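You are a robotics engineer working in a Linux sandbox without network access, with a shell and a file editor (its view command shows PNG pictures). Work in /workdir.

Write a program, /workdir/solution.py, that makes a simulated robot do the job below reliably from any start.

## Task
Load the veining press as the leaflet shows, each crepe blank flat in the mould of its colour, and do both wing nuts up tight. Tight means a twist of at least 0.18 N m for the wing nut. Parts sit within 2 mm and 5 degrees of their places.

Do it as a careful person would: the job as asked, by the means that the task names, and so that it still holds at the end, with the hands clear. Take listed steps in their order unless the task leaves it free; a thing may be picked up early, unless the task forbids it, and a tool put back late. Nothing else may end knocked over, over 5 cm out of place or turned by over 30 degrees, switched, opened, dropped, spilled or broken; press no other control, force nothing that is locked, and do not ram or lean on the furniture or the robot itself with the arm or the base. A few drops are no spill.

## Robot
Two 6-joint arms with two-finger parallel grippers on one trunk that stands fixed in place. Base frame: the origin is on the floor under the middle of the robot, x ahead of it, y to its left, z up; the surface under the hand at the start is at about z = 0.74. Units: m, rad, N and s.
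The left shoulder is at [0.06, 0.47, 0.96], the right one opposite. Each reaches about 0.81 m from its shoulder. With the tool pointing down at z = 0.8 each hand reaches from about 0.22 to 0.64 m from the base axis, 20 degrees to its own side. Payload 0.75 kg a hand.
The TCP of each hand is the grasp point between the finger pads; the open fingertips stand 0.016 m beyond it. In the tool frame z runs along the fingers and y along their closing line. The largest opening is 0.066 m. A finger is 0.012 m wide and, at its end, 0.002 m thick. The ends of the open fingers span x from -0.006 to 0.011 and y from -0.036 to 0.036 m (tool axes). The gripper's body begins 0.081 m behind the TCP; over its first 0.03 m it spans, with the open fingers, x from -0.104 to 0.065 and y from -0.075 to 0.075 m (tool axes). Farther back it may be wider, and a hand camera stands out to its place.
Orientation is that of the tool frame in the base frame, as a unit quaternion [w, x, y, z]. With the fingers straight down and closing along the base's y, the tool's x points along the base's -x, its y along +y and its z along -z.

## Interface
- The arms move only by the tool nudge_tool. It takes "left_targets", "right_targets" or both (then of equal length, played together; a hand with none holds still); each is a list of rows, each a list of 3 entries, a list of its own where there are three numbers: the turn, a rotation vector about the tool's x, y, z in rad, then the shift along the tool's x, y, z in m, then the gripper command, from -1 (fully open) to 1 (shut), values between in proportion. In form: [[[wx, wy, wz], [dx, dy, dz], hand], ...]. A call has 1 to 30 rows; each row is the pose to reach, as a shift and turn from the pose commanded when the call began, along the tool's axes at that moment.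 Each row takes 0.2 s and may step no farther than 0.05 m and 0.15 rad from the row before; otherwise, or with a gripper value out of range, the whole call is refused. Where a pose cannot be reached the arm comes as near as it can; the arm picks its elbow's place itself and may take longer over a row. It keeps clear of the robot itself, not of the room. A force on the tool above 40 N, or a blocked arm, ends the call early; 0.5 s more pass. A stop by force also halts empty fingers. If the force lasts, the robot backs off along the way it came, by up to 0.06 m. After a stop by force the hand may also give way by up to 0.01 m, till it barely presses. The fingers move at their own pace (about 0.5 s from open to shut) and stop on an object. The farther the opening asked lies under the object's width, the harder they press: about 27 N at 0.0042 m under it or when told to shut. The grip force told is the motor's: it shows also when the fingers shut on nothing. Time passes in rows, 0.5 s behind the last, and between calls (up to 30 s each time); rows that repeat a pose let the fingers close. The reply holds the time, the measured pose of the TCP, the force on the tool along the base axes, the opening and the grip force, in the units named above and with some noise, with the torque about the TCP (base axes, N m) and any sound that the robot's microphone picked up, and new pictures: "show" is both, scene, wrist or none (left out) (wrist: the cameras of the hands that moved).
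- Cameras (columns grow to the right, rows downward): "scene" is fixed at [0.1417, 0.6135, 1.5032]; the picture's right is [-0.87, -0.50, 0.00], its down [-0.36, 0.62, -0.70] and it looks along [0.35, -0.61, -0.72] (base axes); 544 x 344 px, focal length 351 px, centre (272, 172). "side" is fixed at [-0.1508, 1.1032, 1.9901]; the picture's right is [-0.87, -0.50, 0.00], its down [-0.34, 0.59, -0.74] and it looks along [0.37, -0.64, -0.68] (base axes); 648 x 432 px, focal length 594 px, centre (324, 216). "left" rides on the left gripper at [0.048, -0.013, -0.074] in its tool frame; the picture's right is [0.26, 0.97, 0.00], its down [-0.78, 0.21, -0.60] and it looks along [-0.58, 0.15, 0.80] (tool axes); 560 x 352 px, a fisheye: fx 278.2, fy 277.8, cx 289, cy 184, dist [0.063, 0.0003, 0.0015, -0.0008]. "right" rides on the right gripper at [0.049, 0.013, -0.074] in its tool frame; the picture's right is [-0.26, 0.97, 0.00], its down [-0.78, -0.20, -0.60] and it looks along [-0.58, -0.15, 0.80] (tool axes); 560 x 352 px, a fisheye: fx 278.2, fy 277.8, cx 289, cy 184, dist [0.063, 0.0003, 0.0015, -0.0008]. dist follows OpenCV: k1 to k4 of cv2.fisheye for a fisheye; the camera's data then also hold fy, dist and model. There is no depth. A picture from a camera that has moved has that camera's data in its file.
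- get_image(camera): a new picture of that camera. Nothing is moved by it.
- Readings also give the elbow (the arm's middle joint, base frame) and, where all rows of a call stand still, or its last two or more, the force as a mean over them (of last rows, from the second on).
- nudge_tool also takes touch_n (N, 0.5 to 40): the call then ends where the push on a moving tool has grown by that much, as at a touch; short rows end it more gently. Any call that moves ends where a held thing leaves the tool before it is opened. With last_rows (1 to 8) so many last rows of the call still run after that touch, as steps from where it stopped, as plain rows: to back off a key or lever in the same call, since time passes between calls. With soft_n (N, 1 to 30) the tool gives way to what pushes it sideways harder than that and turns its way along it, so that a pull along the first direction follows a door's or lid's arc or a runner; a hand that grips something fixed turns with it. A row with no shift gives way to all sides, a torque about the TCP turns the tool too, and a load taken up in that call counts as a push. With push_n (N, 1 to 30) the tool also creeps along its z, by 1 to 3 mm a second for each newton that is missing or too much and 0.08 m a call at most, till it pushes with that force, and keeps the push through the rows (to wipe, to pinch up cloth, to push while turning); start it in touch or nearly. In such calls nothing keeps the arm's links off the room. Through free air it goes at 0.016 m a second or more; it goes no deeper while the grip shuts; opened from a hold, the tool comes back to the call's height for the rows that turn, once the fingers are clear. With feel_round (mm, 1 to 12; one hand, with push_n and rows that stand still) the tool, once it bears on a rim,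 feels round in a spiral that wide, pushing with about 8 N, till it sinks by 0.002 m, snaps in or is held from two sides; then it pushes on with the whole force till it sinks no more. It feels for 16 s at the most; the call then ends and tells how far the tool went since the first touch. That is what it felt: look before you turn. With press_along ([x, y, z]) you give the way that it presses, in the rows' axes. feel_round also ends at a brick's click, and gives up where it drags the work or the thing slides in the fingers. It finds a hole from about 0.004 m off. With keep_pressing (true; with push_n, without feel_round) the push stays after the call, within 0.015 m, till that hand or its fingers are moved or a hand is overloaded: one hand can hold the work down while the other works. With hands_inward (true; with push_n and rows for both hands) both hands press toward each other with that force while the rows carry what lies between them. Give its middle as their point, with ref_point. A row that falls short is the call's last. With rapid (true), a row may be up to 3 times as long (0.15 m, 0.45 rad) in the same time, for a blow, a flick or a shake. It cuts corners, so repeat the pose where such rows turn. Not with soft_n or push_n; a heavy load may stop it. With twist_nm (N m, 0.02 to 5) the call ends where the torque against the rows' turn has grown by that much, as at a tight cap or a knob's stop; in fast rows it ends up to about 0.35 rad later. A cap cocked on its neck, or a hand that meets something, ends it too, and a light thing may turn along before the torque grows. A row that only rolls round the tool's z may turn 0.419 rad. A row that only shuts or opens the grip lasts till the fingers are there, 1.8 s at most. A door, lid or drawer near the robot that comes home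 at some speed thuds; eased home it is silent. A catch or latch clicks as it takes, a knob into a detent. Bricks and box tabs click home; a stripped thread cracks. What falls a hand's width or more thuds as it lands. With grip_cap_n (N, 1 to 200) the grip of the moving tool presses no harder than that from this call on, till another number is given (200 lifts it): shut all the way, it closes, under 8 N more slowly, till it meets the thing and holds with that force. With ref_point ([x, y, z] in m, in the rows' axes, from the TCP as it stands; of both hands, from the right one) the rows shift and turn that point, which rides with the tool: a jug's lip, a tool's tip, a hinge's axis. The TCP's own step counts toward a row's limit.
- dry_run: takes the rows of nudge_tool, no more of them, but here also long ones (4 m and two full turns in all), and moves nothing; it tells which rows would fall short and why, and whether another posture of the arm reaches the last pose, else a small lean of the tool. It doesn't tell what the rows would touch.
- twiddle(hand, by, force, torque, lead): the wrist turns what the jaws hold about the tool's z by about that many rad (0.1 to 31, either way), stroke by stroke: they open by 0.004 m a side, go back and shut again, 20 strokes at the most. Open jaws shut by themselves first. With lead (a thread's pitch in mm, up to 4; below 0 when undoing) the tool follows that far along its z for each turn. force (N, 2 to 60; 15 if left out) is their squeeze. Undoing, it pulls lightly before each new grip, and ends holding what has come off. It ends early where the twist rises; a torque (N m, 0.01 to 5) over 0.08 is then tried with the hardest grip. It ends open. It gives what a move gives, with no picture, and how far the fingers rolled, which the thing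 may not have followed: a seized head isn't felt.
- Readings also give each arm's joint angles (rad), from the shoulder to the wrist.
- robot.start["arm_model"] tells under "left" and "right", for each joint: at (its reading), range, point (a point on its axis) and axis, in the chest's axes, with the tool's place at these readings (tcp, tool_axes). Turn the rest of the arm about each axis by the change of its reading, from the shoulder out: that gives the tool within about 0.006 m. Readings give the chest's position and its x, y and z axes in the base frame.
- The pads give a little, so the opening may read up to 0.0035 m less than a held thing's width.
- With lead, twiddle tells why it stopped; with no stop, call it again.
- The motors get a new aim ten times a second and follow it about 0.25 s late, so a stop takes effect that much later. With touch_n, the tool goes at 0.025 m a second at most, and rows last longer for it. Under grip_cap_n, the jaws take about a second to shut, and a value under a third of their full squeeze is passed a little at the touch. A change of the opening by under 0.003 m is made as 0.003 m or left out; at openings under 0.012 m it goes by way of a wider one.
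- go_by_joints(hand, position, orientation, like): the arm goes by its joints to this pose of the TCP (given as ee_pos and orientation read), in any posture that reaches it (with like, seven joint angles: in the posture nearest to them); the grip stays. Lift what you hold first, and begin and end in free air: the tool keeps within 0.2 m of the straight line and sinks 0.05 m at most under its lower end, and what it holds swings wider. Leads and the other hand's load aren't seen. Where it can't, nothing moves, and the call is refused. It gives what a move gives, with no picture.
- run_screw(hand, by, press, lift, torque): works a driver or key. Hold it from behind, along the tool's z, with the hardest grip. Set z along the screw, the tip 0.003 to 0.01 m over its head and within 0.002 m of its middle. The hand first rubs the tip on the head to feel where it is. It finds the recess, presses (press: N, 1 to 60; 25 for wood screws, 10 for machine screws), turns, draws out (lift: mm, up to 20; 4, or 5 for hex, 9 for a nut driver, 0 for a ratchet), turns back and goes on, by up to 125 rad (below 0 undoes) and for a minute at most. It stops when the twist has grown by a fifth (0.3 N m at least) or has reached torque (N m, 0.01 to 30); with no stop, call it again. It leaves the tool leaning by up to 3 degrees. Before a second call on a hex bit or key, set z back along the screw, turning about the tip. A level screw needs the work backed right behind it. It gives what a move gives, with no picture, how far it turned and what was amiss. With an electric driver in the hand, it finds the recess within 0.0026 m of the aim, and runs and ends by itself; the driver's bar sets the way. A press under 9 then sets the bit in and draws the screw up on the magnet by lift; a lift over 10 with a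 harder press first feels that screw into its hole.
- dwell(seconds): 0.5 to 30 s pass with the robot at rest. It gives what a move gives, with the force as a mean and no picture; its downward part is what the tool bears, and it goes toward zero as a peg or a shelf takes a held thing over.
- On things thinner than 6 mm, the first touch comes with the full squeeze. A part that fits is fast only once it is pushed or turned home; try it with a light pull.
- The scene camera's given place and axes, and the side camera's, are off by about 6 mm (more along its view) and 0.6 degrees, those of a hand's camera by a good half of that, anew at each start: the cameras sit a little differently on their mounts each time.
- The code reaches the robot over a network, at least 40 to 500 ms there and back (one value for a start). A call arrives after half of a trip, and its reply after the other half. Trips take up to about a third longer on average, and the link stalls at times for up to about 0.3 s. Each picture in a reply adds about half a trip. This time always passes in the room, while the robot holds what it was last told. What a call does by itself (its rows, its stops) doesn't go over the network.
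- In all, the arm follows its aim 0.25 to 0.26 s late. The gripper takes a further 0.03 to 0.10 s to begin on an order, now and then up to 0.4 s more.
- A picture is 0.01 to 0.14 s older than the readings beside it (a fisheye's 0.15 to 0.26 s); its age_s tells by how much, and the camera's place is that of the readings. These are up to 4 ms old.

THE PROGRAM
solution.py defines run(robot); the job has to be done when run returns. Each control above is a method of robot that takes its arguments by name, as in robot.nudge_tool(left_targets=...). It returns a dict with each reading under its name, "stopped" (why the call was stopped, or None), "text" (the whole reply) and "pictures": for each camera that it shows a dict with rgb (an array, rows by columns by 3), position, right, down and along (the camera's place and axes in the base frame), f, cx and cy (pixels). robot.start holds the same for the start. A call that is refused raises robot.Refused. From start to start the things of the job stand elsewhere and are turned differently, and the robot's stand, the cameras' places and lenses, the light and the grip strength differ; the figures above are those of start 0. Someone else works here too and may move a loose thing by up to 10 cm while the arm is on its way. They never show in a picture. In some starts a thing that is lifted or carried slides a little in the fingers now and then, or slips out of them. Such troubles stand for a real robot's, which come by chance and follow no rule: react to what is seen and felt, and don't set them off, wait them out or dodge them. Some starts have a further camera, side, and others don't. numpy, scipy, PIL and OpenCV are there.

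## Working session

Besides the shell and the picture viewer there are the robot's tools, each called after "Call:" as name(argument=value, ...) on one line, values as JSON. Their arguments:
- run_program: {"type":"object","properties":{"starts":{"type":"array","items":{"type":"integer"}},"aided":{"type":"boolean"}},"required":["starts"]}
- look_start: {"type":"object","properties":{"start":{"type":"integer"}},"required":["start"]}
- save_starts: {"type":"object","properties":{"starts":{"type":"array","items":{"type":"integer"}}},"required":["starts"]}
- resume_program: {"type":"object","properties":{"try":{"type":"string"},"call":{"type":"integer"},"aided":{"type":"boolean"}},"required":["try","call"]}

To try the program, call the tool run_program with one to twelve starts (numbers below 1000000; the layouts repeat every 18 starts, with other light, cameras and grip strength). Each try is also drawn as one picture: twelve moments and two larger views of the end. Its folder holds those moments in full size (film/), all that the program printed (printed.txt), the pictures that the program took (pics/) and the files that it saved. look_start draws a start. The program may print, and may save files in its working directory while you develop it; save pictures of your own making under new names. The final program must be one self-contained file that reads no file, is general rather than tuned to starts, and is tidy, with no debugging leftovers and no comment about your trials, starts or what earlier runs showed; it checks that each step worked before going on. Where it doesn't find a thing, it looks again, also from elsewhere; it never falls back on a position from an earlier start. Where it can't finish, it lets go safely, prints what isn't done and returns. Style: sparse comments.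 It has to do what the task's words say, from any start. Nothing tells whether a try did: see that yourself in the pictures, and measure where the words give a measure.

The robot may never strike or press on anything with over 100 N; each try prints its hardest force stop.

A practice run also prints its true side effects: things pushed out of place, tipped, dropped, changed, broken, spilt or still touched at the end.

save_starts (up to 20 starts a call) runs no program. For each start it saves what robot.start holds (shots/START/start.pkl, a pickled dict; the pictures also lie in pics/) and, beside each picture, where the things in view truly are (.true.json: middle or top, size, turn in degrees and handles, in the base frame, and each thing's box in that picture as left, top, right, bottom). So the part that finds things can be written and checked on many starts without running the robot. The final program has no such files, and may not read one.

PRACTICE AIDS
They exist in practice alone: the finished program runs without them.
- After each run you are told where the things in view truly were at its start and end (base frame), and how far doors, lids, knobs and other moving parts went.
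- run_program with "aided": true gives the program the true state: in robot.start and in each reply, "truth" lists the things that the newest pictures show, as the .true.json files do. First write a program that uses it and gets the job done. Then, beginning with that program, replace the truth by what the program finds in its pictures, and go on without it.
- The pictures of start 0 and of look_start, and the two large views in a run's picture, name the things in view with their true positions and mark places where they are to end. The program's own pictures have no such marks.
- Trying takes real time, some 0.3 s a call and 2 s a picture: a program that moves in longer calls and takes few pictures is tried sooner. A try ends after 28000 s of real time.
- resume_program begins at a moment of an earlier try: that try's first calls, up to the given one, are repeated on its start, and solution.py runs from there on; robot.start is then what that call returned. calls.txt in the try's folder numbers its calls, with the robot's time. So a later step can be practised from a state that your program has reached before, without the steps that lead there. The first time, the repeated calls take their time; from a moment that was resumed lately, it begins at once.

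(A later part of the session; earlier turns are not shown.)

```bash
cd /workdir; cat src/p4_nut.py src/p5_bench.py
```

```text
# ---------------------------------------------------------------- wing nuts

HUB_RADIUS, HUB_HEIGHT, BORE_RADIUS, WING_THICKNESS = 0.008, 0.012, 0.004, 0.003
WING = np.array([[7, 3.2], [14.3, 6.3], [19.4, 14.7], [18.4, 21], [12.4, 21], [7, 11.3]]) * 1e-3


class Prism:
    """A convex outline drawn out from one height to another, placed by a pose."""

    def __init__(self, outline, low, high, pose):
        sides = unit(np.roll(outline, -1, 0) - outline)
        normals = np.r_[np.c_[sides[:, 1], -sides[:, 0], 0 * sides[:, 0]], [-Z, Z]]
        count = len(outline)
        self.limits = np.r_[(normals[:count, :2] * outline).sum(1), -low, high]
        edges, faces = [], []
        for k in range(count):
            last = (k - 1) % count
            for start, end, pair in ((np.r_[outline[last], low], np.r_[outline[k], low], (last, count)),
                                     (np.r_[outline[last], high], np.r_[outline[k], high], (last, count + 1)),
                                     (np.r_[outline[k], low], np.r_[outline[k], high], (last, k))):
                steps = max(int(np.linalg.norm(end - start) / 0.001), 1)
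                for part in (np.arange(steps) + 0.5) / steps:
                    edges.append(np.r_[apply(pose, start + part * (end - start)), pose[:3, :3] @ unit(end - start)])
                    faces.append(pair)
        self.edges, self.faces = np.array(edges), np.array(faces)
        self.normals = normals @ pose[:3, :3].T
        self.limits += self.normals @ pose[:3, 3]

    def silhouette(self, eye):
        facing = self.normals @ eye > self.limits
        return self.edges[facing[self.faces[:, 0]] != facing[self.faces[:, 1]]]

    def crossed(self, eye, points):
        """How far along the lines of sight they enter the prism, as a share of the way to the points; inf if not."""
        rates = (points - eye) @ self.normals.T + 1e-12
        shares = (self.limits + 0.0002 - self.normals @ eye) / rates
        enter, leave = np.where(rates < 0, shares, -np.inf).max(1), np.where(rates > 0, shares, np.inf).min(1)
        return np.where(enter < leave, enter, np.inf)


class Nut:
    """A wing nut. Its frame lies in the middle of its seat, with x along the wings."""
    name, colour, period = "wing nut", "brass", np.pi
    length, width, height = 0.039, 2 * HUB_RADIUS, 0.021
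    holes, middle = np.zeros((1, 3)), np.array([0, 0, 0.009])

    def __init__(self):
        wings = [flat(0, 0, 0, yaw) @ frame(axes=turn(np.pi / 2 * X)) for yaw in (0, np.pi)]
        self.parts = [Prism(circle(HUB_RADIUS, count=32), 0, HUB_HEIGHT, np.eye(4))]
        self.parts += [Prism(WING, -WING_THICKNESS / 2, WING_THICKNESS / 2, pose) for pose in wings]
        self.lumps = [part.edges[:, :3] for part in self.parts]
        self.hull = np.vstack([lump[::4] for lump in self.lumps])
        inner = [apply(pose, np.c_[WING.mean(0) + share * (WING - WING.mean(0)), np.zeros(6)])
                 for pose in wings for share in (0.4, 0.8)]
        rings = [np.c_[circle(0.0068, count=8), np.full(8, z)] for z in (0.001, HUB_HEIGHT - 0.001)]
        self.face = np.vstack(inner + rings)

    def edges(self, eye):
        """The outline as seen from a point, and the rims of the hub's face."""
        found = []
        for part in self.parts:
            edges = part.silhouette(eye)
            free = np.all([np.isinf(other.crossed(eye, edges[:, :3])) for other in self.parts if other is not part], 0)
            found.append(edges[free])
        if abs(unit(eye - self.middle)[2]) > 0.4:
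            bore, outer = (rim(circle(r, count=32), HUB_HEIGHT * (eye[2] > 0)) for r in (BORE_RADIUS, HUB_RADIUS))
            rims = np.vstack([bore, outer[outer[:, :2] @ eye[:2] > 0]])
            found.append(rims[np.all([wing.crossed(eye, rims[:, :3]) > 1 for wing in self.parts[1:]], 0)])
        return np.vstack(found)


NUTS = [Nut() for _ in STUDS]
NUT = NUTS[0]


@functools.lru_cache(4)
def brassiness(view):
    return np.maximum(view.likeness("brass"), view.likeness("gleam") * (view.tones[..., 2] > 0.05))


def off_brass(view):
    """For each pixel, how far it is from any that may show brass."""
    possible = (brassiness(view) > 0.3) | (view.clear < 0.5) | view.glaring
    return cv2.distanceTransform((~possible).astype(np.uint8), cv2.DIST_L2, 3)


def brass_spots(views, height):
    """Points about at a height where the views agree on a patch of brass of a nut's size, the most certain first."""
    rays = []
    for view in views:
        mask = ((brassiness(view) > 0.6) & (view.clear > 0.5)).astype(np.uint8)
        mask = cv2.morphologyEx(mask, cv2.MORPH_OPEN, np.ones((3, 3), np.uint8))
        mask = cv2.morphologyEx(mask, cv2.MORPH_CLOSE, np.ones((7, 7), np.uint8))
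        _, labels, stats, centres = cv2.connectedComponentsWithStats(mask)
        depth = cv2.distanceTransform(mask, cv2.DIST_L2, 3)
        for k in range(1, len(centres)):
            eye, sight = view.place()[:3, 3], view.sight(centres[k])
            scale, patch = (height - eye[2]) / min(sight[2], -0.3) / view.focal[0], labels == k
            span, core, area = max(stats[k, 2:4]) * scale, depth[patch].max() * scale, stats[k, 4] * scale ** 2
            sized = span < 0.06 and core > 0.0035 and area > 1e-4
            redness, yellowness, _ = view.tones[patch].T
            if sight[2] < -0.3 and sized and -0.31 < np.median(redness) < 0.02 and np.percentile(yellowness, 80) > 0.55:
                rays.append((eye, sight))
    spots = []
    while rays:
        eyes, sights = np.array(rays).transpose(1, 0, 2)
        points = eyes + sights * ((height - eyes[:, 2]) / sights[:, 2])[:, None]
        gaps = np.linalg.norm(np.cross(points[:, None] - eyes, sights), axis=2)
        best = np.argmax(np.maximum(0.015 - gaps, 0).sum(1))
        near = gaps[best] < 0.015
        across = np.eye(3) - sights[near, :, None] * sights[near, None]
        pull = np.einsum("kij,kj->i", across, eyes[near]) + 0.05 * points[best]
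        spot = np.linalg.solve(across.sum(0) + 0.05 * np.eye(3), pull)
        if near.sum() > max(0.5 * sum(view.sees(spot) for view in views), min(len(views) - 1, 1)) and spot[0] < 0.75:
            spots.append(spot)
        rays = [ray for ray, gap in zip(rays, gaps[best]) if gap > 0.022]
    return spots


def overlap(pose, view):
    """How well a nut's silhouette and the brass about it agree in a view."""
    brass = (brassiness(view) > 0.5) * view.clear
    drawn = np.zeros(brass.shape, np.uint8)
    for lump in NUT.lumps:
        corners = np.round(16 * view.project(apply(pose, lump))).astype(np.int32)
        cv2.fillConvexPoly(drawn, cv2.convexHull(corners), 1, shift=4)
    inner = cv2.erode(drawn, np.ones((3, 3), np.uint8)) * view.clear
    around = cv2.dilate(drawn, np.ones((21, 21), np.uint8)) - drawn
    return (inner * np.maximum(brass, view.glaring)).sum() / max(inner.sum() + (around * brass).sum(), 100)


def best_nut(views, guesses, freedom, count):
    """Fits those of some poses that lie best on the brass in the views. Returns the best fit's merit and pose."""
    maps, eyes = [off_brass(view) for view in views], [inverse(view.place()) for view in views]

    def strays(points):
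        return np.concatenate([sample(m, v.pixels(apply(e, points))) for m, v, e in zip(maps, views, eyes)], -1)

    best = (0, None)
    misfit = (np.minimum(strays(np.array([apply(guess, NUT.face) for guess in guesses])), 10) ** 2).mean(1)
    for start in [guesses[k] for k in np.argsort(misfit)[:count]]:
        spread, axes = freedom(start)
        change = least_squares(lambda x: strays(apply(nudged(start, x, axes), NUT.hull)), np.zeros(6), spread, 2, 6)
        for guess in (start, nudged(start, change, axes)):
            pose, matched, seen = fit(NUT, guess, views, spread, (5, 3, 2, 1.5, 1.5), axes)
            merit = (matched + np.mean([overlap(pose, view) for view in views])) / 2
            if merit > best[0] and seen > 0.5:
                best = merit, pose
    return best


def upright_nut(views, rough):
    """The pose of an upright nut within 2 cm of a rough one, and about as high; None if there is none."""
    steps = np.linspace(-0.02, 0.02, 15)
    guesses = [rough @ flat(x, y, 0, yaw) for x, y, yaw in itertools.product(steps, steps, np.arange(16) * np.pi / 16)]
    merit, pose = best_nut(views, guesses, lambda _: (np.array([0.005, 0.005, 0.005, 1e-5, 1e-5, 0.2]), np.eye(3)), 10)
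    return pose if merit > 0.55 else None


def nut_near(view, rough):
    """The pose of a nut that has at most slid a little from a rough one; None if there is none."""
    spread, axes = nut_freedom(rough)
    shifts = [(0, 0), *circle(0.002, count=6), *circle(0.0045, count=12)]
    fits = [fit(NUT, shifted(rough, (x, y, 0)), [view], spread * [1, 1, 0.01, 1, 1, 1], (6, 4, 3, 2, 1.5), axes)
            for x, y in shifts]
    pose, matched, _ = max(fits, key=lambda result: result[1])
    return pose if matched > 0.45 and overlap(pose, view) > 0.3 else None


def nut_freedom(pose):
    """How a nut at rest may be off a pose: the spread and its axes."""
    lying = abs(pose[2, 2]) < 0.05
    axes = turn(np.arctan2(pose[1, 2], pose[0, 2]) * Z)
    return np.array([0.005, 0.005, 0.0003, 0.1 if lying else 1e-4, 1e-4, 0.2]), axes


RESTING = [np.eye(3), turn(2.13 * X)] + [turn(np.pi / 2 * X) @ turn(roll * Z) for roll in (-0.32, 0, 0.32)]


def nut_pose(views, spot, floors):
    """The pose of the nut that several views show about at a point, over one of some floors; None if there is none."""
    sight = sum(unit(view.place()[:3, 3] - spot) for view in views)

    def at(height, axes):
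        return frame(spot + sight * (height - spot[2]) / sight[2] - axes @ NUT.middle, axes)

    resting = [at(floor - ((NUT.hull - NUT.middle) @ axes[2]).min(), turn(yaw * Z) @ axes)
               for floor in floors for axes in RESTING for yaw in np.arange(32) * np.pi / 16]
    merit, pose = best_nut(views, resting, nut_freedom, 14)
    if merit < 0.82:
        tumbled = [at(spot[2], axes) for axes in Rotation.random(1500, random_state=0).as_matrix()]
        other_merit, other = best_nut(views, tumbled, lambda _: (TUMBLED, np.eye(3)), 14)
        if other_merit - 0.05 > merit:
            merit, pose = other_merit - 0.05, other
    return pose if merit > 0.62 else None

# ---------------------------------------------------------------- getting about

def hand_points(opening):
    """Points on the outside of the hand, in the tool frame."""
    points = [(x, side * (opening / 2 + y), FINGERTIP - back)
              for back in np.r_[0:0.03:0.005, 0.03:0.1:0.012] for side in (1, -1)
              for x in np.linspace(-0.006 - 0.1 * back, 0.006 + 0.2 * back, 3) for y in (0, 0.002 + 0.41 * back)]
    body = np.mgrid[-0.104:0.065:13j, -0.075:0.075:11j, -0.081:-0.081:1j].reshape(3, -1).T
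    sides = [rim(rectangle(0.169, 0.15) - [0.0195, 0], z, 0.025)[:, :3] for z in (-0.11, -0.14)]
    camera = [(0.048 + 0.78 * up, y, -0.074 + 0.6 * up)
              for up in (-0.016, 0, 0.016) for y in np.linspace(-0.03, 0.03, 7)]
    return np.vstack([points, body, camera, *sides])


def bearing(arm, point):
    return np.arctan2(*(point - arm.shoulder)[1::-1])


def block(pose, length, width, height):
    return inverse(pose), np.array([length / 2, width / 2, height])


def block_of(shape, pose):
    level = flat(*pose[:3, 3], yaw_of(pose))
    points = apply(inverse(level) @ pose, shape.hull)
    low, high = points.min(0), points.max(0)
    return block(level @ frame((low + high) * [0.5, 0.5, 0]), *(high - low)[:2], high[2])


# The robot's own beam and shoulders, and the walls at its sides.
FIXTURES = ([block(flat(0, 0, TABLE, 0), 0.37, 2.0, 0.105)]
            + [block(flat(0.06, y, TABLE, 0), 0.2, 0.2, 0.3) for y in (0.47, -0.47)]
            + [block(flat(0.5, y, TABLE, 0), 1.0, 0.2, 1.0) for y in (0.78, -0.78)])
TABLE_EDGE = 0.16
CLUTTER = [block(flat(0.6, y, TABLE, 0), 0.36, 0.3, 0.075) for y in (0.62, -0.62)]
RACK_SIDE, BOARD_SIDE, MIDDLE = np.array([[0.53, 0.3, TABLE + 0.026], [0.58, -0.28, TABLE], [0.55, 0.0, TABLE]])
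SURVEY_SPOTS = np.array([[0.55, 0.3], [0.58, 0.05], [0.35, 0.0], [0.33, 0.3], [0.55, 0.48]])
LEAFLET_FOOT, LEAFLET_NORMAL = np.array([0.74, 0, TABLE]), unit(np.array([-0.81, 0, 0.58]))


def distances(points, blocks):
    """For each point, how far it is from the nearest block; less than zero inside one."""
    frames, sizes = map(np.array, zip(*blocks))
    local = points @ frames[:, :3, :3].transpose(0, 2, 1) + frames[:, None, :3, 3]
    local[..., :2] = abs(local[..., :2])
    beyond = local - sizes[:, None]
    return (np.linalg.norm(np.maximum(beyond, 0), axis=2) + np.minimum(beyond.max(2), 0)).min(0)


def clearance(points, blocks):
    """The least distance from some blocks, the leaflet and the table."""
    return np.min([points[:, 2] - TABLE, (points - LEAFLET_FOOT) @ LEAFLET_NORMAL, distances(points, blocks)])


class Bench:
    """The two arms and what is known about the things on the table."""

    def __init__(self, robot):
        self.arms = self.left, self.right = Arm(robot, "left"), Arm(robot, "right")
        self.parked = set()
        self.press = self.board = self.rack = None
        self.loose = {}
        self.stack, self.top, self.bare, self.washered = BASE, None, [0, 1], []
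        self.random = np.random.default_rng(0)

    def blocks(self, without=None):
        blocks = list(FIXTURES)
        if self.press is not None and without is not PRESS:
            blocks += [block(self.press, 0.2, 0.09, BASE), block(self.press, 0.176, 0.052, self.stack)]
            for k, stud in enumerate(STUDS):
                size = (0.012, 0.012, STUD_HEIGHT) if k in self.bare else (0.04, 0.04, 0.109)
                blocks.append(block(self.press @ frame(stud), *size))
        if self.board is not None and without is not BOARD:
            blocks.append(block(self.board, BOARD.length, BOARD.width, BOARD.height))
            blocks += [block(self.board @ frame((x, y, 0)), *size) for x, y, *size in BOARD_FITTINGS]
        if self.rack is not None:
            blocks += [block(self.rack @ frame((x, y, 0)), *size) for x, y, *size in RACK_PARTS]
        return blocks + [block_of(shape, pose) for shape, pose in self.loose.items() if shape is not without]

    def floors(self, point):
        """The heights of the surfaces about under a point."""
        under = [(into, size) for into, size in self.blocks() if np.all(abs(apply(into, point)[:2]) < size[:2] + 0.015)]
        return {TABLE} | {round(size[2] - into[2, 3], 4) for into, size in under if size[:2].min() > 0.022}

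    def outside(self, arm):
        points = hand_points(max(arm.opening, arm.width))
        return points if arm.held is None else np.vstack([points, apply(arm.held[1], arm.held[0].hull)])

    def other(self, arm):
        return self.left if arm is self.right else self.right

    def take_turn(self, arm):
        """Gets the other arm out of the way."""
        if self.other(arm) not in self.parked:
            self.park(self.other(arm))
        self.parked.discard(arm)

    def park(self, arm):
        self.move(arm, frame((0.33, 0.41 * arm.sign, 1.0), pointing(0)))
        self.parked.add(arm)

    def travel(self, arm, pose):
        self.take_turn(arm)
        self.move(arm, pose)

    def move(self, arm, pose):
        """Goes to a pose, no higher over things than needed."""
        points, blocks, start = self.outside(arm), self.blocks(), arm.target
        margin = min(0.02, *(clearance(apply(end, points), blocks) - 0.002 for end in (start, pose)))
        for height in min(start[2, 3], pose[2, 3]) + np.arange(0, 0.26, 0.02):
            first, second = (self.raised(arm, end, height) for end in (start, pose))
            across = list(np.linspace(arm.joints(first), arm.joints(second), 25))
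            if all(clearance(apply(arm.placed(q), points), blocks) > margin for q in across):
                break
        if not arm.run_through(arm.between(start, first) + across + arm.between(second, pose)):
            arm.resync()
            raise Trouble(f"the {arm.side} arm was stopped on its way")

    @staticmethod
    def raised(arm, pose, height):
        pose = shifted(pose, max(height - pose[2, 3], 0) * Z)
        wrist = pose[:3, 3] - HAND * pose[:3, 2] - apply(arm.mount(arm.errors), arm.shoulder)
        spare = np.sqrt(max(STRETCH ** 2 - wrist[2] ** 2, 0)) / np.hypot(*wrist[:2])
        return shifted(pose, min(spare - 1, 0) * wrist * [1, 1, 0])

    # ------------------------------------------------------------ looking

    def viewpoints(self, arm, points, ranges, lean=0.3, count=60):
        """Random poses from which the hand camera has the points in sight, the best first."""
        if arm.view is None:
            self.snap(arm)
        middle, blocks, outside = points.mean(0), CLUTTER + self.blocks(), self.outside(arm)
        camera, found = arm.seat @ twist(arm.errors[CAMERA]), []
        for _ in range(40 * count):
            yaw, pitch, slope, ahead, aside = self.random.uniform(-1, 1, 5)
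            axes = pointing(bearing(arm, middle) + 2.2 * yaw, lean * pitch, lean * slope)
            wide = 0.25 if arm.held is None else 0.9
            sight = unit(np.array([-0.35 - 0.35 * ahead, wide * aside + 0.08 * arm.sign, 1]))
            pose = frame(middle - axes @ (camera[:3, 3] + self.random.uniform(*ranges) * sight), axes)
            if not arm.reaches(pose, 0.04) or arm.held is not None and (pose @ arm.held[1])[0, 3] < TABLE_EDGE + 0.12:
                continue
            share = np.mean(sample(arm.view.clear, arm.view.pixels(apply(inverse(pose @ camera), points))) > 0.99)
            hand = apply(pose, outside)
            if share > 0.6 and hand[:, 2].min() > TABLE + 0.055 and clearance(hand, blocks) > 0.02:
                lines = points[::len(points) // 12 + 1] + np.arange(0.008, 0.05, 0.008)[:, None, None] * -(axes @ sight)
                hidden = distances(lines.reshape(-1, 3), blocks[:len(blocks) - len(self.loose)]) < 0
                found.append((share - hidden.reshape(len(lines), -1).any(0).mean(), pose))
                if len(found) == count:
                    break
        return sorted(found, key=lambda item: -item[0])

    def peer(self, arm, pose):
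        self.travel(arm, pose)
        return self.snap(arm)

    @staticmethod
    def snap(arm, closely=False):
        """Takes a picture, and from it how a held thing sits in the fingers."""
        view = arm.look()
        if arm.held is not None:
            shape, seat = arm.held
            pose = held_pose(shape, view, seat) if arm.opening > arm.pinched - 0.004 else None
            if pose is not None:
                arm.held = shape, inverse(view.hand()) @ pose
            elif closely or arm.opening < arm.pinched - 0.004:
                raise Trouble(f"the {shape.name} is not in the fingers as it was")
            for part in shape.lumps:
                view.paint(apply(view.hand() @ arm.held[1], part), 0)
        return view

    def views_of(self, arm, points, ranges, count=2):
        """Pictures of some points from different sides, with little travel."""
        middle, views = points.mean(0), []
        for lean, farther in ((0.3, 0), (0.6, 0), (0.9, 0), (0.6, 0.04), (0.9, 0.1)):
            options = self.viewpoints(arm, points, (ranges[0], ranges[1] + farther), lean)
            if len(options) > 15:
                break
        if not options:
            raise NotFound(f"the {arm.side} camera can't get a view")
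        for _ in range(count):
            def merit(option):
                share, pose = option
                sight = unit((pose @ arm.seat)[:3, 3] - middle)
                apart_by = min([np.linalg.norm(sight - unit(v.place()[:3, 3] - middle)) for v in views] + [0.7])
                return 2 * share + 1.5 * apart_by + 0.5 * sight[2] - 0.1 * abs(arm.joints(pose) - arm.goal).max()
            views.append(self.peer(arm, max(options, key=merit)[1]))
        return views

    def close_views(self, arm, shape, pose, count=2):
        size = max(shape.length, shape.width)
        return self.views_of(arm, apply(pose, shape.rims[::5, :3]), (0.12 + 0.3 * size, 0.15 + 0.6 * size), count)

    def nut_views(self, arm, middle):
        return self.views_of(arm, middle + np.c_[circle(0.02, count=11), np.full(11, -0.004)], (0.12, 0.17), 3)

    def measure(self, arm, shape, pose, spread=FREE):
        """The pose of a thing, from near by; None if it isn't about there."""
        with contextlib.suppress(NotFound):
            if shape not in NUTS:
                return pose_in(shape, self.close_views(arm, shape, pose), pose, spread)
            middle = apply(pose, NUT.middle)
            views = self.nut_views(arm, middle)
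            spots = [spot for spot in brass_spots(views, middle[2]) if np.linalg.norm(spot - middle) < 0.035]
            for spot in sorted(spots, key=lambda spot: np.linalg.norm(spot - middle)) + [middle]:
                pose = nut_pose(views, spot, self.floors(spot))
                if pose is not None:
                    return pose
        return None

    def survey(self, arm, near):
        """Yields pictures of a place, then of all the table that the arm can see."""
        for x, y in 2 * [near[:2]] + 2 * list(SURVEY_SPOTS * [1, arm.sign]):
            patch = np.c_[circle(0.1, count=12) + [x, y], np.full(12, BOARD_TOP)]
            with contextlib.suppress(NotFound):
                yield from self.views_of(arm, patch, (0.27, 0.36), 1)

    def sightings(self, shape, view, height, spread):
        """Yields rough poses of what may be a thing in a picture from farther off."""
        heights = [height]
        if spread is FREE:
            heights = [TABLE + 0.009] + [z for z in (height, TABLE + self.stack) if z > TABLE + 0.021]
        x, y, _ = apply(view.place(), (0, -0.05, 0.27))
        for z in heights:
            if shape in NUTS:
                poses = [frame(spot - NUT.middle) for spot in brass_spots([view], z + NUT.middle[2])]
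            else:
                poses = detect(shape, view, np.array([x, y, z]), 0.25, spread)
            yield from (pose for pose in poses if z != TABLE + self.stack or apart(pose, self.press)[0] < 0.13)

    def mistaken(self, shape, pose, reach=0.015):
        """Whether a pose is off the work area, or that of the thing's twin."""
        others = [p for s, p in self.loose.items() if s.name == shape.name and s is not shape]
        if shape in WASHERS + NUTS:
            taken = self.washered if shape in WASHERS else {0, 1} - set(self.bare)
            others += [self.press @ frame(STUDS[k] + self.stack * Z) for k in taken]
        x, y, _ = pose[:3, 3]
        return not (TABLE_EDGE < x < 0.76 and abs(y) < 0.6) or any(apart(pose, other)[0] < reach for other in others)

    def find(self, arm, shape, last, spread=FREE):
        """Looks for a thing about its last pose, then farther and farther away, and measures it."""
        tried = []
        for view in self.survey(arm, last[:3, 3]):
            for guess in self.sightings(shape, view, last[2, 3], spread):
                if not self.mistaken(shape, guess, 0.025) and sum(apart(guess, other)[0] < 0.02 for other in tried) < 2:
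                    tried.append(guess)
                    pose = self.measure(arm, shape, like(guess, last, shape), spread)
                    if pose is not None and not self.mistaken(shape, pose):
                        return pose
        raise NotFound(f"the {shape.name} was not found")

    def locate(self, arm, shape):
        """Measures a loose thing. If it isn't where it was, this arm looks for it, then the other one."""
        last = self.loose.get(shape, frame(RACK_SIDE if arm is self.left else BOARD_SIDE))
        for seeker in (arm, self.other(arm)):
            with contextlib.suppress(NotFound):
                pose = self.measure(seeker, shape, last) if shape in self.loose else None
                if pose is None or self.mistaken(shape, pose):
                    pose = self.find(seeker, shape, last)
                self.loose[shape] = pose
                return pose
        raise NotFound(f"the {shape.name} was not found")

    def calibrate(self, arm, shapes, near, count=11):
        """Views things that lie level at a known height from many postures. Returns their poses."""
        for view in self.survey(arm, near):
            things = [(shape, flat(*poses[0][:2, 3], near[2], yaw_of(poses[0]))) for shape in shapes
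                      for poses in [detect(shape, view, near, 0.25, FREE)] if poses]
            if len(things) < len(shapes):
                continue
            points = np.vstack([apply(pose, shape.rims[::7, :3]) for shape, pose in things])
            size = np.linalg.norm(points - points.mean(0), axis=1).max()
            options = [pose for _, pose in self.viewpoints(arm, points, (0.08 + size, 0.19 + size), 0.5, 120)[:80]]
            if len(options) < count:
                continue
            joints = np.array([arm.joints(pose) for pose in options]) * [1, 1, 1, 1, 1, 0.5]
            chosen = [0]
            while len(chosen) < count:
                chosen.append(np.argmax(np.linalg.norm(joints[:, None] - joints[chosen], axis=2).min(1)))
            views = [self.peer(arm, options[k]) for k in sorted(chosen, key=lambda k: joints[k, 5])]
            poses = calibrate(arm, views, things)
            if poses is not None:
                return poses
        raise Trouble(f"the {arm.side} camera could not be calibrated")
```

```bash
cd /workdir; cat src/p6_handling.py
```

```text
# ---------------------------------------------------------------- handling

WORK_SPOT = (0.31, -0.025)
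SPARE_SPOTS = [(x, y) for y in (0.36, 0.29, 0.43, 0.22) for x in (0.3, 0.34, 0.27)]
OVER_STUDS = TABLE + STUD_HEIGHT + 0.03
BOARD_SWAY, SLIDING_GAP = 0.146, 0.012


def grasp_seat(yaw, pitch, slope, tip):
    """A thing's pose in the tool frame when the point between the fingertips is at tip, in the thing's frame."""
    axes = pointing(yaw, pitch, slope)
    return inverse(frame(np.asarray(tip) - FINGERTIP * axes[:, 2], axes))


def backed(pose, distance):
    return shifted(pose, -distance * pose[:3, 2])


def fingertips(opening):
    return np.array([(x, y * (opening / 2 + 0.001), FINGERTIP) for x in (-0.006, 0.006) for y in (1, -1)])


def on(shape, pose, other):
    """Whether something lies over a shape's top."""
    x, y, z = apply(inverse(pose), other[:3, 3])
    return abs(x) < shape.length / 2 and abs(y) < shape.width / 2 and z > shape.height - 0.004


class Handling(Bench):
    """Finding the press and moving things."""

    board_home = None

    def locate_top(self, arm):
        """Places the press by its uppermost part."""
        top, height = (self.top, self.stack - PLATE) if self.top else (PRESS, 0)
        rough = shifted(self.press, height * Z)
        found = self.measure(arm, top, rough, LEVEL)
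        if found is None:
            found = self.find(arm, top, rough, LEVEL)
        self.press = like(shifted(found, -height * Z), self.press, PRESS)

    def studs(self):
        """The studs that the next parts go over, and some points on them."""
        washers = len(self.washered) == 2
        studs = Studs(self.stack, STUDS[[k for k in self.bare if washers or k not in self.washered]], washers)
        return studs, apply(self.press, studs.edges(np.ones(3))[::4, :3])

    def press_in(self, views):
        """The pose of the press by its studs; None if they aren't about where they were."""
        studs, _ = self.studs()
        spread = LEVEL if len(studs.feet) == 2 else LEVEL * [1, 1, 1, 1, 1, 1e-4]
        shifts = [(0, 0), *circle(0.007, count=6), *circle(0.015, count=12)]
        fits = [fit(studs, self.press @ frame((x, y, 0)), views, spread, (10, 6, 4, 2, 1.5)) for x, y in shifts]
        pose, matched, seen = max(fits, key=lambda result: result[1] * (result[2] > 0.6))
        return pose if matched > 0.6 and seen > 0.6 else None

    def locate_press(self, arm):
        """Measures the studs from near by, after a search if they aren't where they were."""
        for attempt in range(4):
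            if attempt:
                self.locate_top(arm)
            pose = self.press_in(self.views_of(arm, self.studs()[1], (0.12, 0.2)))
            if pose is not None:
                self.press = pose
                return
        raise Trouble("the studs were not found")

    def strain(self, press):
        """How far a place of the press is from being in easy reach of both arms."""
        studs = np.linalg.norm((apply(press, STUDS) - self.right.shoulder)[:, :2], axis=1).max()
        return max(studs - 0.55, np.linalg.norm((press[:3, 3] - self.left.shoulder)[:2]) - 0.56)

    def plan_drag(self):
        """The arm, its grip on a stud and the press's way to a place near the robot, with the most room."""
        blocks, plans = self.blocks(PRESS), []
        hand, outline = hand_points(0.03), PRESS.hull * [1, 1, 0] + 0.015 * Z
        for _ in range(2500):
            arm, stud = (self.left, self.right)[self.random.integers(2)], STUDS[self.random.choice(self.bare)]
            skew, pitch, swing, dx, dy = self.random.uniform(-1, 1, 5) * [0.5, 1.0, 0.8, 0.015, 0.02]
            middle = apply(self.press, stud + max(STUD_HEIGHT - 0.025, self.stack + 0.022) * Z)
            grasp = frame(middle, pointing(bearing(arm, middle) + skew, abs(pitch)))
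            end = flat(WORK_SPOT[0] + dx, WORK_SPOT[1] + dy, TABLE, yaw_of(self.press) + swing)
            way = [blend(self.press, end, part) for part in np.linspace(0, 1, 9)]
            grasps = [pose @ inverse(self.press) @ grasp for pose in way]
            if (all(arm.reaches(pose, 0.03) for pose in [shifted(grasps[k], 0.04 * Z) for k in (0, -1)] + grasps)
                    and all(clearance(apply(pose, hand), blocks) > 0.01 for pose in grasps)):
                room = np.minimum([clearance(apply(pose, outline), blocks) for pose in way], 0.02)
                cost = 0.5 * abs(pitch) + 0.3 * abs(swing) + 0.3 * abs(skew) + 40 * self.strain(end)
                plans.append((cost - 100 * (room.mean() + room.min()), (arm, inverse(self.press) @ grasp, end)))
        if not plans:
            raise Trouble("the press can't be reached")
        return cheapest_first(plans)[0]

    def drag(self, arm, way, opening):
        """Pinches a post at the first of some poses and takes it through the others. Returns the motion made."""
        arm.grip(opening)
        self.travel(arm, self.raised(arm, way[0], way[0][2, 3] + 0.045))
        arm.line(way[0])
        arm.settle(way[0], 0.002)
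        arm.grip(0)
        start = arm.pose
        if arm.opening > 0.003:
            arm.run_through([arm.joints(pose) for pose in way], 0.008)
            arm.settle(way[-1], 0.004, tries=2)
        motion = arm.pose @ inverse(start)
        arm.grip(opening)
        arm.line(self.raised(arm, arm.pose, arm.pose[2, 3] + 0.045))
        arm.grip(WIDEST)
        return motion

    def drag_press(self, allowed=0.025):
        """Slides the press by a stud, unless both arms reach it with ease."""
        for _ in range(4):
            if self.strain(self.press) < allowed or not self.bare:
                return
            arm, grasp, end = self.plan_drag()
            planned = self.press
            self.locate_press(arm)
            if apart(planned, self.press)[0] < 0.012:
                way = [blend(self.press, end, part) @ grasp for part in np.linspace(0, 1, 30)]
                moved = self.drag(arm, way, 0.04) @ self.press
                self.press = flat(*moved[:2, 3], TABLE, yaw_of(moved))
                self.locate_top(arm)
        if self.strain(self.press) > 0.03:
            raise Trouble("the press would not come near")

    def locate_board(self):
        """Measures the blank board; what lies on it is taken to have gone along."""
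        before, pose = self.board, self.measure(self.right, BOARD, self.board, LEVEL)
        if pose is None:
            pose = self.find(self.right, BOARD, before, LEVEL)
        self.carry_along(like(pose, before, BOARD))

    def carry_along(self, board):
        for shape, pose in self.loose.items():
            if on(BOARD, self.board, pose):
                self.loose[shape] = board @ inverse(self.board) @ pose
        self.board = board

    def drag_board(self, shift):
        """Slides the blank board by an empty peg, rather by the one that leaves it turned as it was at first."""
        arm, hand, options = self.right, hand_points(0.024), []
        for peg, yaw, pitch in itertools.product(PEGS, np.arange(-1.5, 1.6, 0.25), (0, 0.2, 0.4, 0.6)):
            swing = np.cross(self.board[:3, :3] @ peg, shift)[2] / BOARD_SWAY ** 2
            askew = abs(yaw_of(inverse(self.board_home) @ self.board) + swing)
            grasp = backed(frame(apply(self.board, peg), pointing(yaw, pitch)), FINGERTIP - 0.003 * pitch)
            room = clearance(apply(grasp, hand) + 0.01 * Z, self.blocks(BOARD))
            if room > 0.002 and all(arm.reaches(pose, 0.03) for pose in (grasp, shifted(grasp, shift))):
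                options.append((6 * askew + pitch + 0.1 * abs(yaw) - 100 * min(room, 0.012), grasp))
        if not options:
            raise Trouble("no peg of the blank board is free")
        grasp = cheapest_first(options)[0]
        moved = self.drag(arm, [shifted(grasp, part * shift) for part in np.linspace(0, 1, 15)], 0.024)
        self.carry_along(shifted(self.board, (apply(moved, grasp[:3, 3]) - grasp[:3, 3]) * [1, 1, 0]))
        self.locate_board()

    def laid_flat(self, pose):
        """A measured pose made level, if it about lies on one of the surfaces under it."""
        for floor in self.floors(pose[:3, 3]):
            if abs(pose[2, 3] - floor) < 0.002 and tilt_of(pose) < 0.09:
                return flat(*pose[:2, 3], floor, yaw_of(pose))
        return pose

    def feasible(self, arm, grasp, opening, blocks):
        if not all(arm.reaches(pose, 0.03) for pose in (grasp, backed(grasp, 0.035), shifted(grasp, 0.02 * Z))):
            return False
        points = hand_points(opening)
        return (clearance(apply(grasp, points) + 0.003 * Z, blocks) > 0.0005
                and clearance(apply(grasp, points[points[:, 2] < -0.04]), blocks) > 0.008)

    def choose_seat(self, arm, shape, pose, seats, opening, goals=()):
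        """The first of some grips that the arm can take, and with which it reaches one of the goals, if any."""
        hand, blocks = hand_points(opening), self.blocks(shape)
        for seat in seats:
            grasp = pose @ inverse(seat)
            if (all(arm.reaches(p, 0.03) for p in (grasp, backed(grasp, 0.035), shifted(grasp, 0.012 * Z)))
                    and clearance(apply(grasp, hand), blocks) > 0.0005
                    and (not goals or self.placing(arm, shape, seat, goals) is not None)):
                return seat
        return None

    def release_pose(self, shape, seat, goal, floor):
        """The tool's pose that leaves a held thing at its goal, or as near over it as the fingertips can go."""
        grasp = goal @ inverse(seat)
        lowest = apply(grasp, fingertips(shape.width + 0.006))[:, 2].min()
        return shifted(grasp, max(floor + 0.0015 - lowest, 0) * Z)

    def placing(self, arm, shape, seat, goals):
        """The goal for a held thing that is the easiest to reach, from over the studs down."""
        hand, blocks, options = hand_points(shape.width + 0.006), self.blocks(), []
        for goal in goals:
            low = self.release_pose(shape, seat, goal, TABLE + self.stack)
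            high = shifted(goal @ inverse(seat), (TABLE + STUD_HEIGHT + 0.012 - goal[2, 3]) * Z)
            if arm.reaches(low, 0.03) and arm.reaches(high, 0.03) and clearance(apply(low, hand), blocks) > 0:
                options.append((abs(arm.joints(low)[5]), goal))
        return cheapest_first(options)[0] if options else None

    def pick(self, arm, shape, pose, seat, opening, force, width=None):
        """Takes a thing from a measured pose and lifts it."""
        self.take_turn(arm)
        arm.grip(opening)
        self.travel(arm, backed(pose @ inverse(seat), 0.035))
        view = self.snap(arm)
        now = nut_near(view, pose) if shape in NUTS else pose_near(shape, view, pose)
        if now is None:
            raise Trouble(f"the {shape.name} is no longer where it was")
        grasp = now @ inverse(seat)
        arm.line(backed(grasp, 0.008))
        arm.settle(backed(grasp, 0.008), 0.0015)
        arm.line(grasp)
        arm.settle(grasp, 0.0012, tries=4, height=1)
        if clearance(apply(grasp, fingertips(opening)), self.blocks(shape)) < 0.001:
            arm.line(shifted(arm.pose, -0.0025 * Z), 0.003)
            force = min(force, 8) if shape.height < 0.005 else force
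        arm.grip(0, force)
        arm.pinched = width or np.ptp(apply(seat, shape.hull)[:, 1])
        if arm.opening < arm.pinched - 0.004:
            self.release(arm, opening)
            raise Trouble(f"the fingers missed the {shape.name}")
        del self.loose[shape]
        arm.held = shape, inverse(arm.pose) @ now
        arm.line(self.raised(arm, arm.pose, max(arm.pose[2, 3] + 0.03, OVER_STUDS * on(PRESS, self.press, now))))
        self.snap(arm, width is None)

    def plan_shove(self, shape):
        """An arm, its first touch and a shift that bring a thing into the open and nearer to that arm."""
        pose, hand, blocks, plans = self.loose[shape], hand_points(SLIDING_GAP), self.blocks(shape), []
        hull, spot = apply(pose, shape.hull)[::len(shape.hull) // 60 + 1], apply(pose, shape.height * Z)
        walls = [(into, size) for into, size in blocks if size[2] - into[2, 3] > hull[:, 2].min() + 0.004]
        hull[:, 2] = TABLE
        for _ in range(3000):
            arm, (skew, pitch, way, length) = self.arms[self.random.integers(2)], self.random.uniform(-1, 1, 4)
            axes = pointing(bearing(arm, spot) + 2 * skew, 0.9 * pitch)
            touch = backed(frame(spot + 0.006 * abs(axes[2, 0]) * Z, axes), FINGERTIP)
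            shifts = np.linspace(0, 0.06 + 0.035 * length, 7)[:, None] * heading(np.pi * way)
            ends = (0.03 * Z, -0.006 * Z, shifts[-1], shifts[-1] + 0.03 * Z)
            if not all(arm.reaches(shifted(touch, shift), 0.03) for shift in ends):
                continue
            room = [distances(hull + shift, walls).min() for shift in shifts]
            hand_room = min(clearance(apply(touch, hand) + shift + 0.003 * Z, blocks) for shift in shifts)
            jam = max(min(room[0], 0.003) - min(room), 0) + max(0.002 - hand_room, 0)
            far = max(abs(np.linalg.norm((spot + shifts[-1] - arm.shoulder)[:2]) - 0.42) - 0.1, 0)
            if jam < 0.003:
                cost = 10 * jam + 0.6 * far - min(room[-1], 0.035) + 0.02 * abs(pitch) + 0.001 * length
                plans.append((cost, (arm, touch, shifts[-1])))
        if not plans:
            raise Trouble(f"the {shape.name} can't be reached as it lies")
        return cheapest_first(plans)[0]

    def shove(self, seer, shape):
        """Slides a flat thing that one arm has measured and neither can grip. Returns the arm that slid it."""
        arm, touch, shift = self.plan_shove(shape)
        if arm is not seer:
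            moved = -self.loose[shape][:3, 3] + self.locate(arm, shape)[:3, 3]
            if np.linalg.norm(moved) > 0.02:
                return arm
            touch = shifted(touch, moved)
        self.take_turn(arm)
        arm.grip(SLIDING_GAP)
        self.travel(arm, shifted(touch, 0.03 * Z))
        arm.line(shifted(touch, 0.004 * Z))
        arm.settle(shifted(touch, 0.004 * Z), 0.0015, tries=3)
        arm.line(shifted(touch, -0.005 * Z), 0.003)
        arm.push(4)
        arm.line(shifted(arm.pose, shift), 0.005)
        arm.push(0)
        self.loose[shape] = shifted(self.loose[shape], 0.8 * (arm.pose - touch)[:3, 3] * [1, 1, 0])
        arm.line(shifted(arm.pose, 0.01 * Z), 0.004)
        arm.line(self.raised(arm, arm.target, OVER_STUDS))
        arm.grip(WIDEST)
        return arm

    def thread(self, arm, place, sink):
        """Gets a held thing's holes so far over the studs, by light tries. Place is its goal in the press's frame."""
        shape = arm.held[0]
        for attempt in range(9):
            if attempt % 3 == 0:
                self.locate_press(arm)
                top = shifted(self.press @ place, (STUD_HEIGHT - place[2, 3]) * Z)
                self.travel(arm, shifted(top, 0.012 * Z) @ inverse(arm.held[1]))
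                self.snap(arm, True)
            self.hover(arm, shifted(top, min(0.0003 * (attempt // 2), 0.001) * heading(2.4 * attempt) + 0.002 * Z))
            arm.line(shifted(arm.pose, (top[2, 3] - sink - (arm.pose @ arm.held[1])[2, 3]) * Z), 0.003)
            self.snap(arm, True)
            now = inverse(top) @ arm.pose @ arm.held[1]
            if apply(now, shape.holes)[:, 2].max() < -0.45 * sink and tilt_of(now) < 0.16:
                return
            arm.line(shifted(arm.pose, (sink + 0.008) * Z))
            self.snap(arm, True)
        raise Trouble(f"the {shape.name} would not go over the studs")

    def hover(self, arm, goal, within=0.0004):
        """Brings a held thing to rest at a pose in free air, as exactly as the arm can."""
        pose = goal @ inverse(arm.held[1])
        arm.line(shifted(pose, 0.002 * Z))
        return arm.settle(pose, within, apply(arm.held[1], arm.held[0].holes), 12, 0.3)

    def release(self, arm, width):
        arm.grip(width)
        arm.held = None
        arm.line(backed(arm.target, 0.02), 0.01)
        arm.line(self.raised(arm, arm.target, OVER_STUDS))
        arm.grip(WIDEST)

    def put_aside(self, arm):
        """Lays a held thing on a free part of the table, or a washer on the pressure plate, where both arms reach."""
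        (shape, seat), opening = arm.held, min(arm.pinched + 0.012, WIDEST)
        spots = [(x, y * arm.sign, TABLE) for x, y in SPARE_SPOTS]
        if shape in WASHERS:
            self.locate_top(arm)
            spots = [apply(self.press, (x, 0, self.stack)) for x in (0, 0.015, -0.015)]
        blocks, options = self.blocks(), []
        for spot, yaw in itertools.product(spots, np.arange(12) * np.pi / 6):
            goal = flat(*spot, yaw)
            low = self.release_pose(shape, seat, goal, spot[2])
            room = distances(apply(goal, shape.hull) + 0.012 * Z, blocks).min()
            if room > 0.01 and self.feasible(arm, low, opening, blocks):
                options.append((0.01 * abs(arm.joints(low)[5]) - min(room, 0.04), (goal, low)))
        if not options:
            raise Trouble(f"there is no room to put the {shape.name} down")
        goal, low = cheapest_first(options)[0]
        self.travel(arm, shifted(low, 0.04 * Z))
        arm.line(low, 0.006)
        self.loose[shape] = goal
        self.release(arm, opening)

    def recover(self, arm):
        """Gets a hand empty and clear of things after something went wrong."""
        if arm.pressing:
            arm.push(0)
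        if arm.held is not None and (arm.width > 0 or arm.opening < 0.0008):
            pose = arm.pose @ arm.held[1]
            self.loose[arm.held[0]], arm.held = flat(*pose[:2, 3], TABLE, yaw_of(pose)), None
        if arm.held is None and arm.width == 0:
            arm.grip(min(arm.opening + 0.014, WIDEST))
        arm.run_through(arm.between(arm.pose, self.raised(arm, arm.pose, OVER_STUDS + 0.02)))
        arm.resync()
        if arm.held is not None:
            self.put_aside(arm)
        arm.grip(WIDEST)
```

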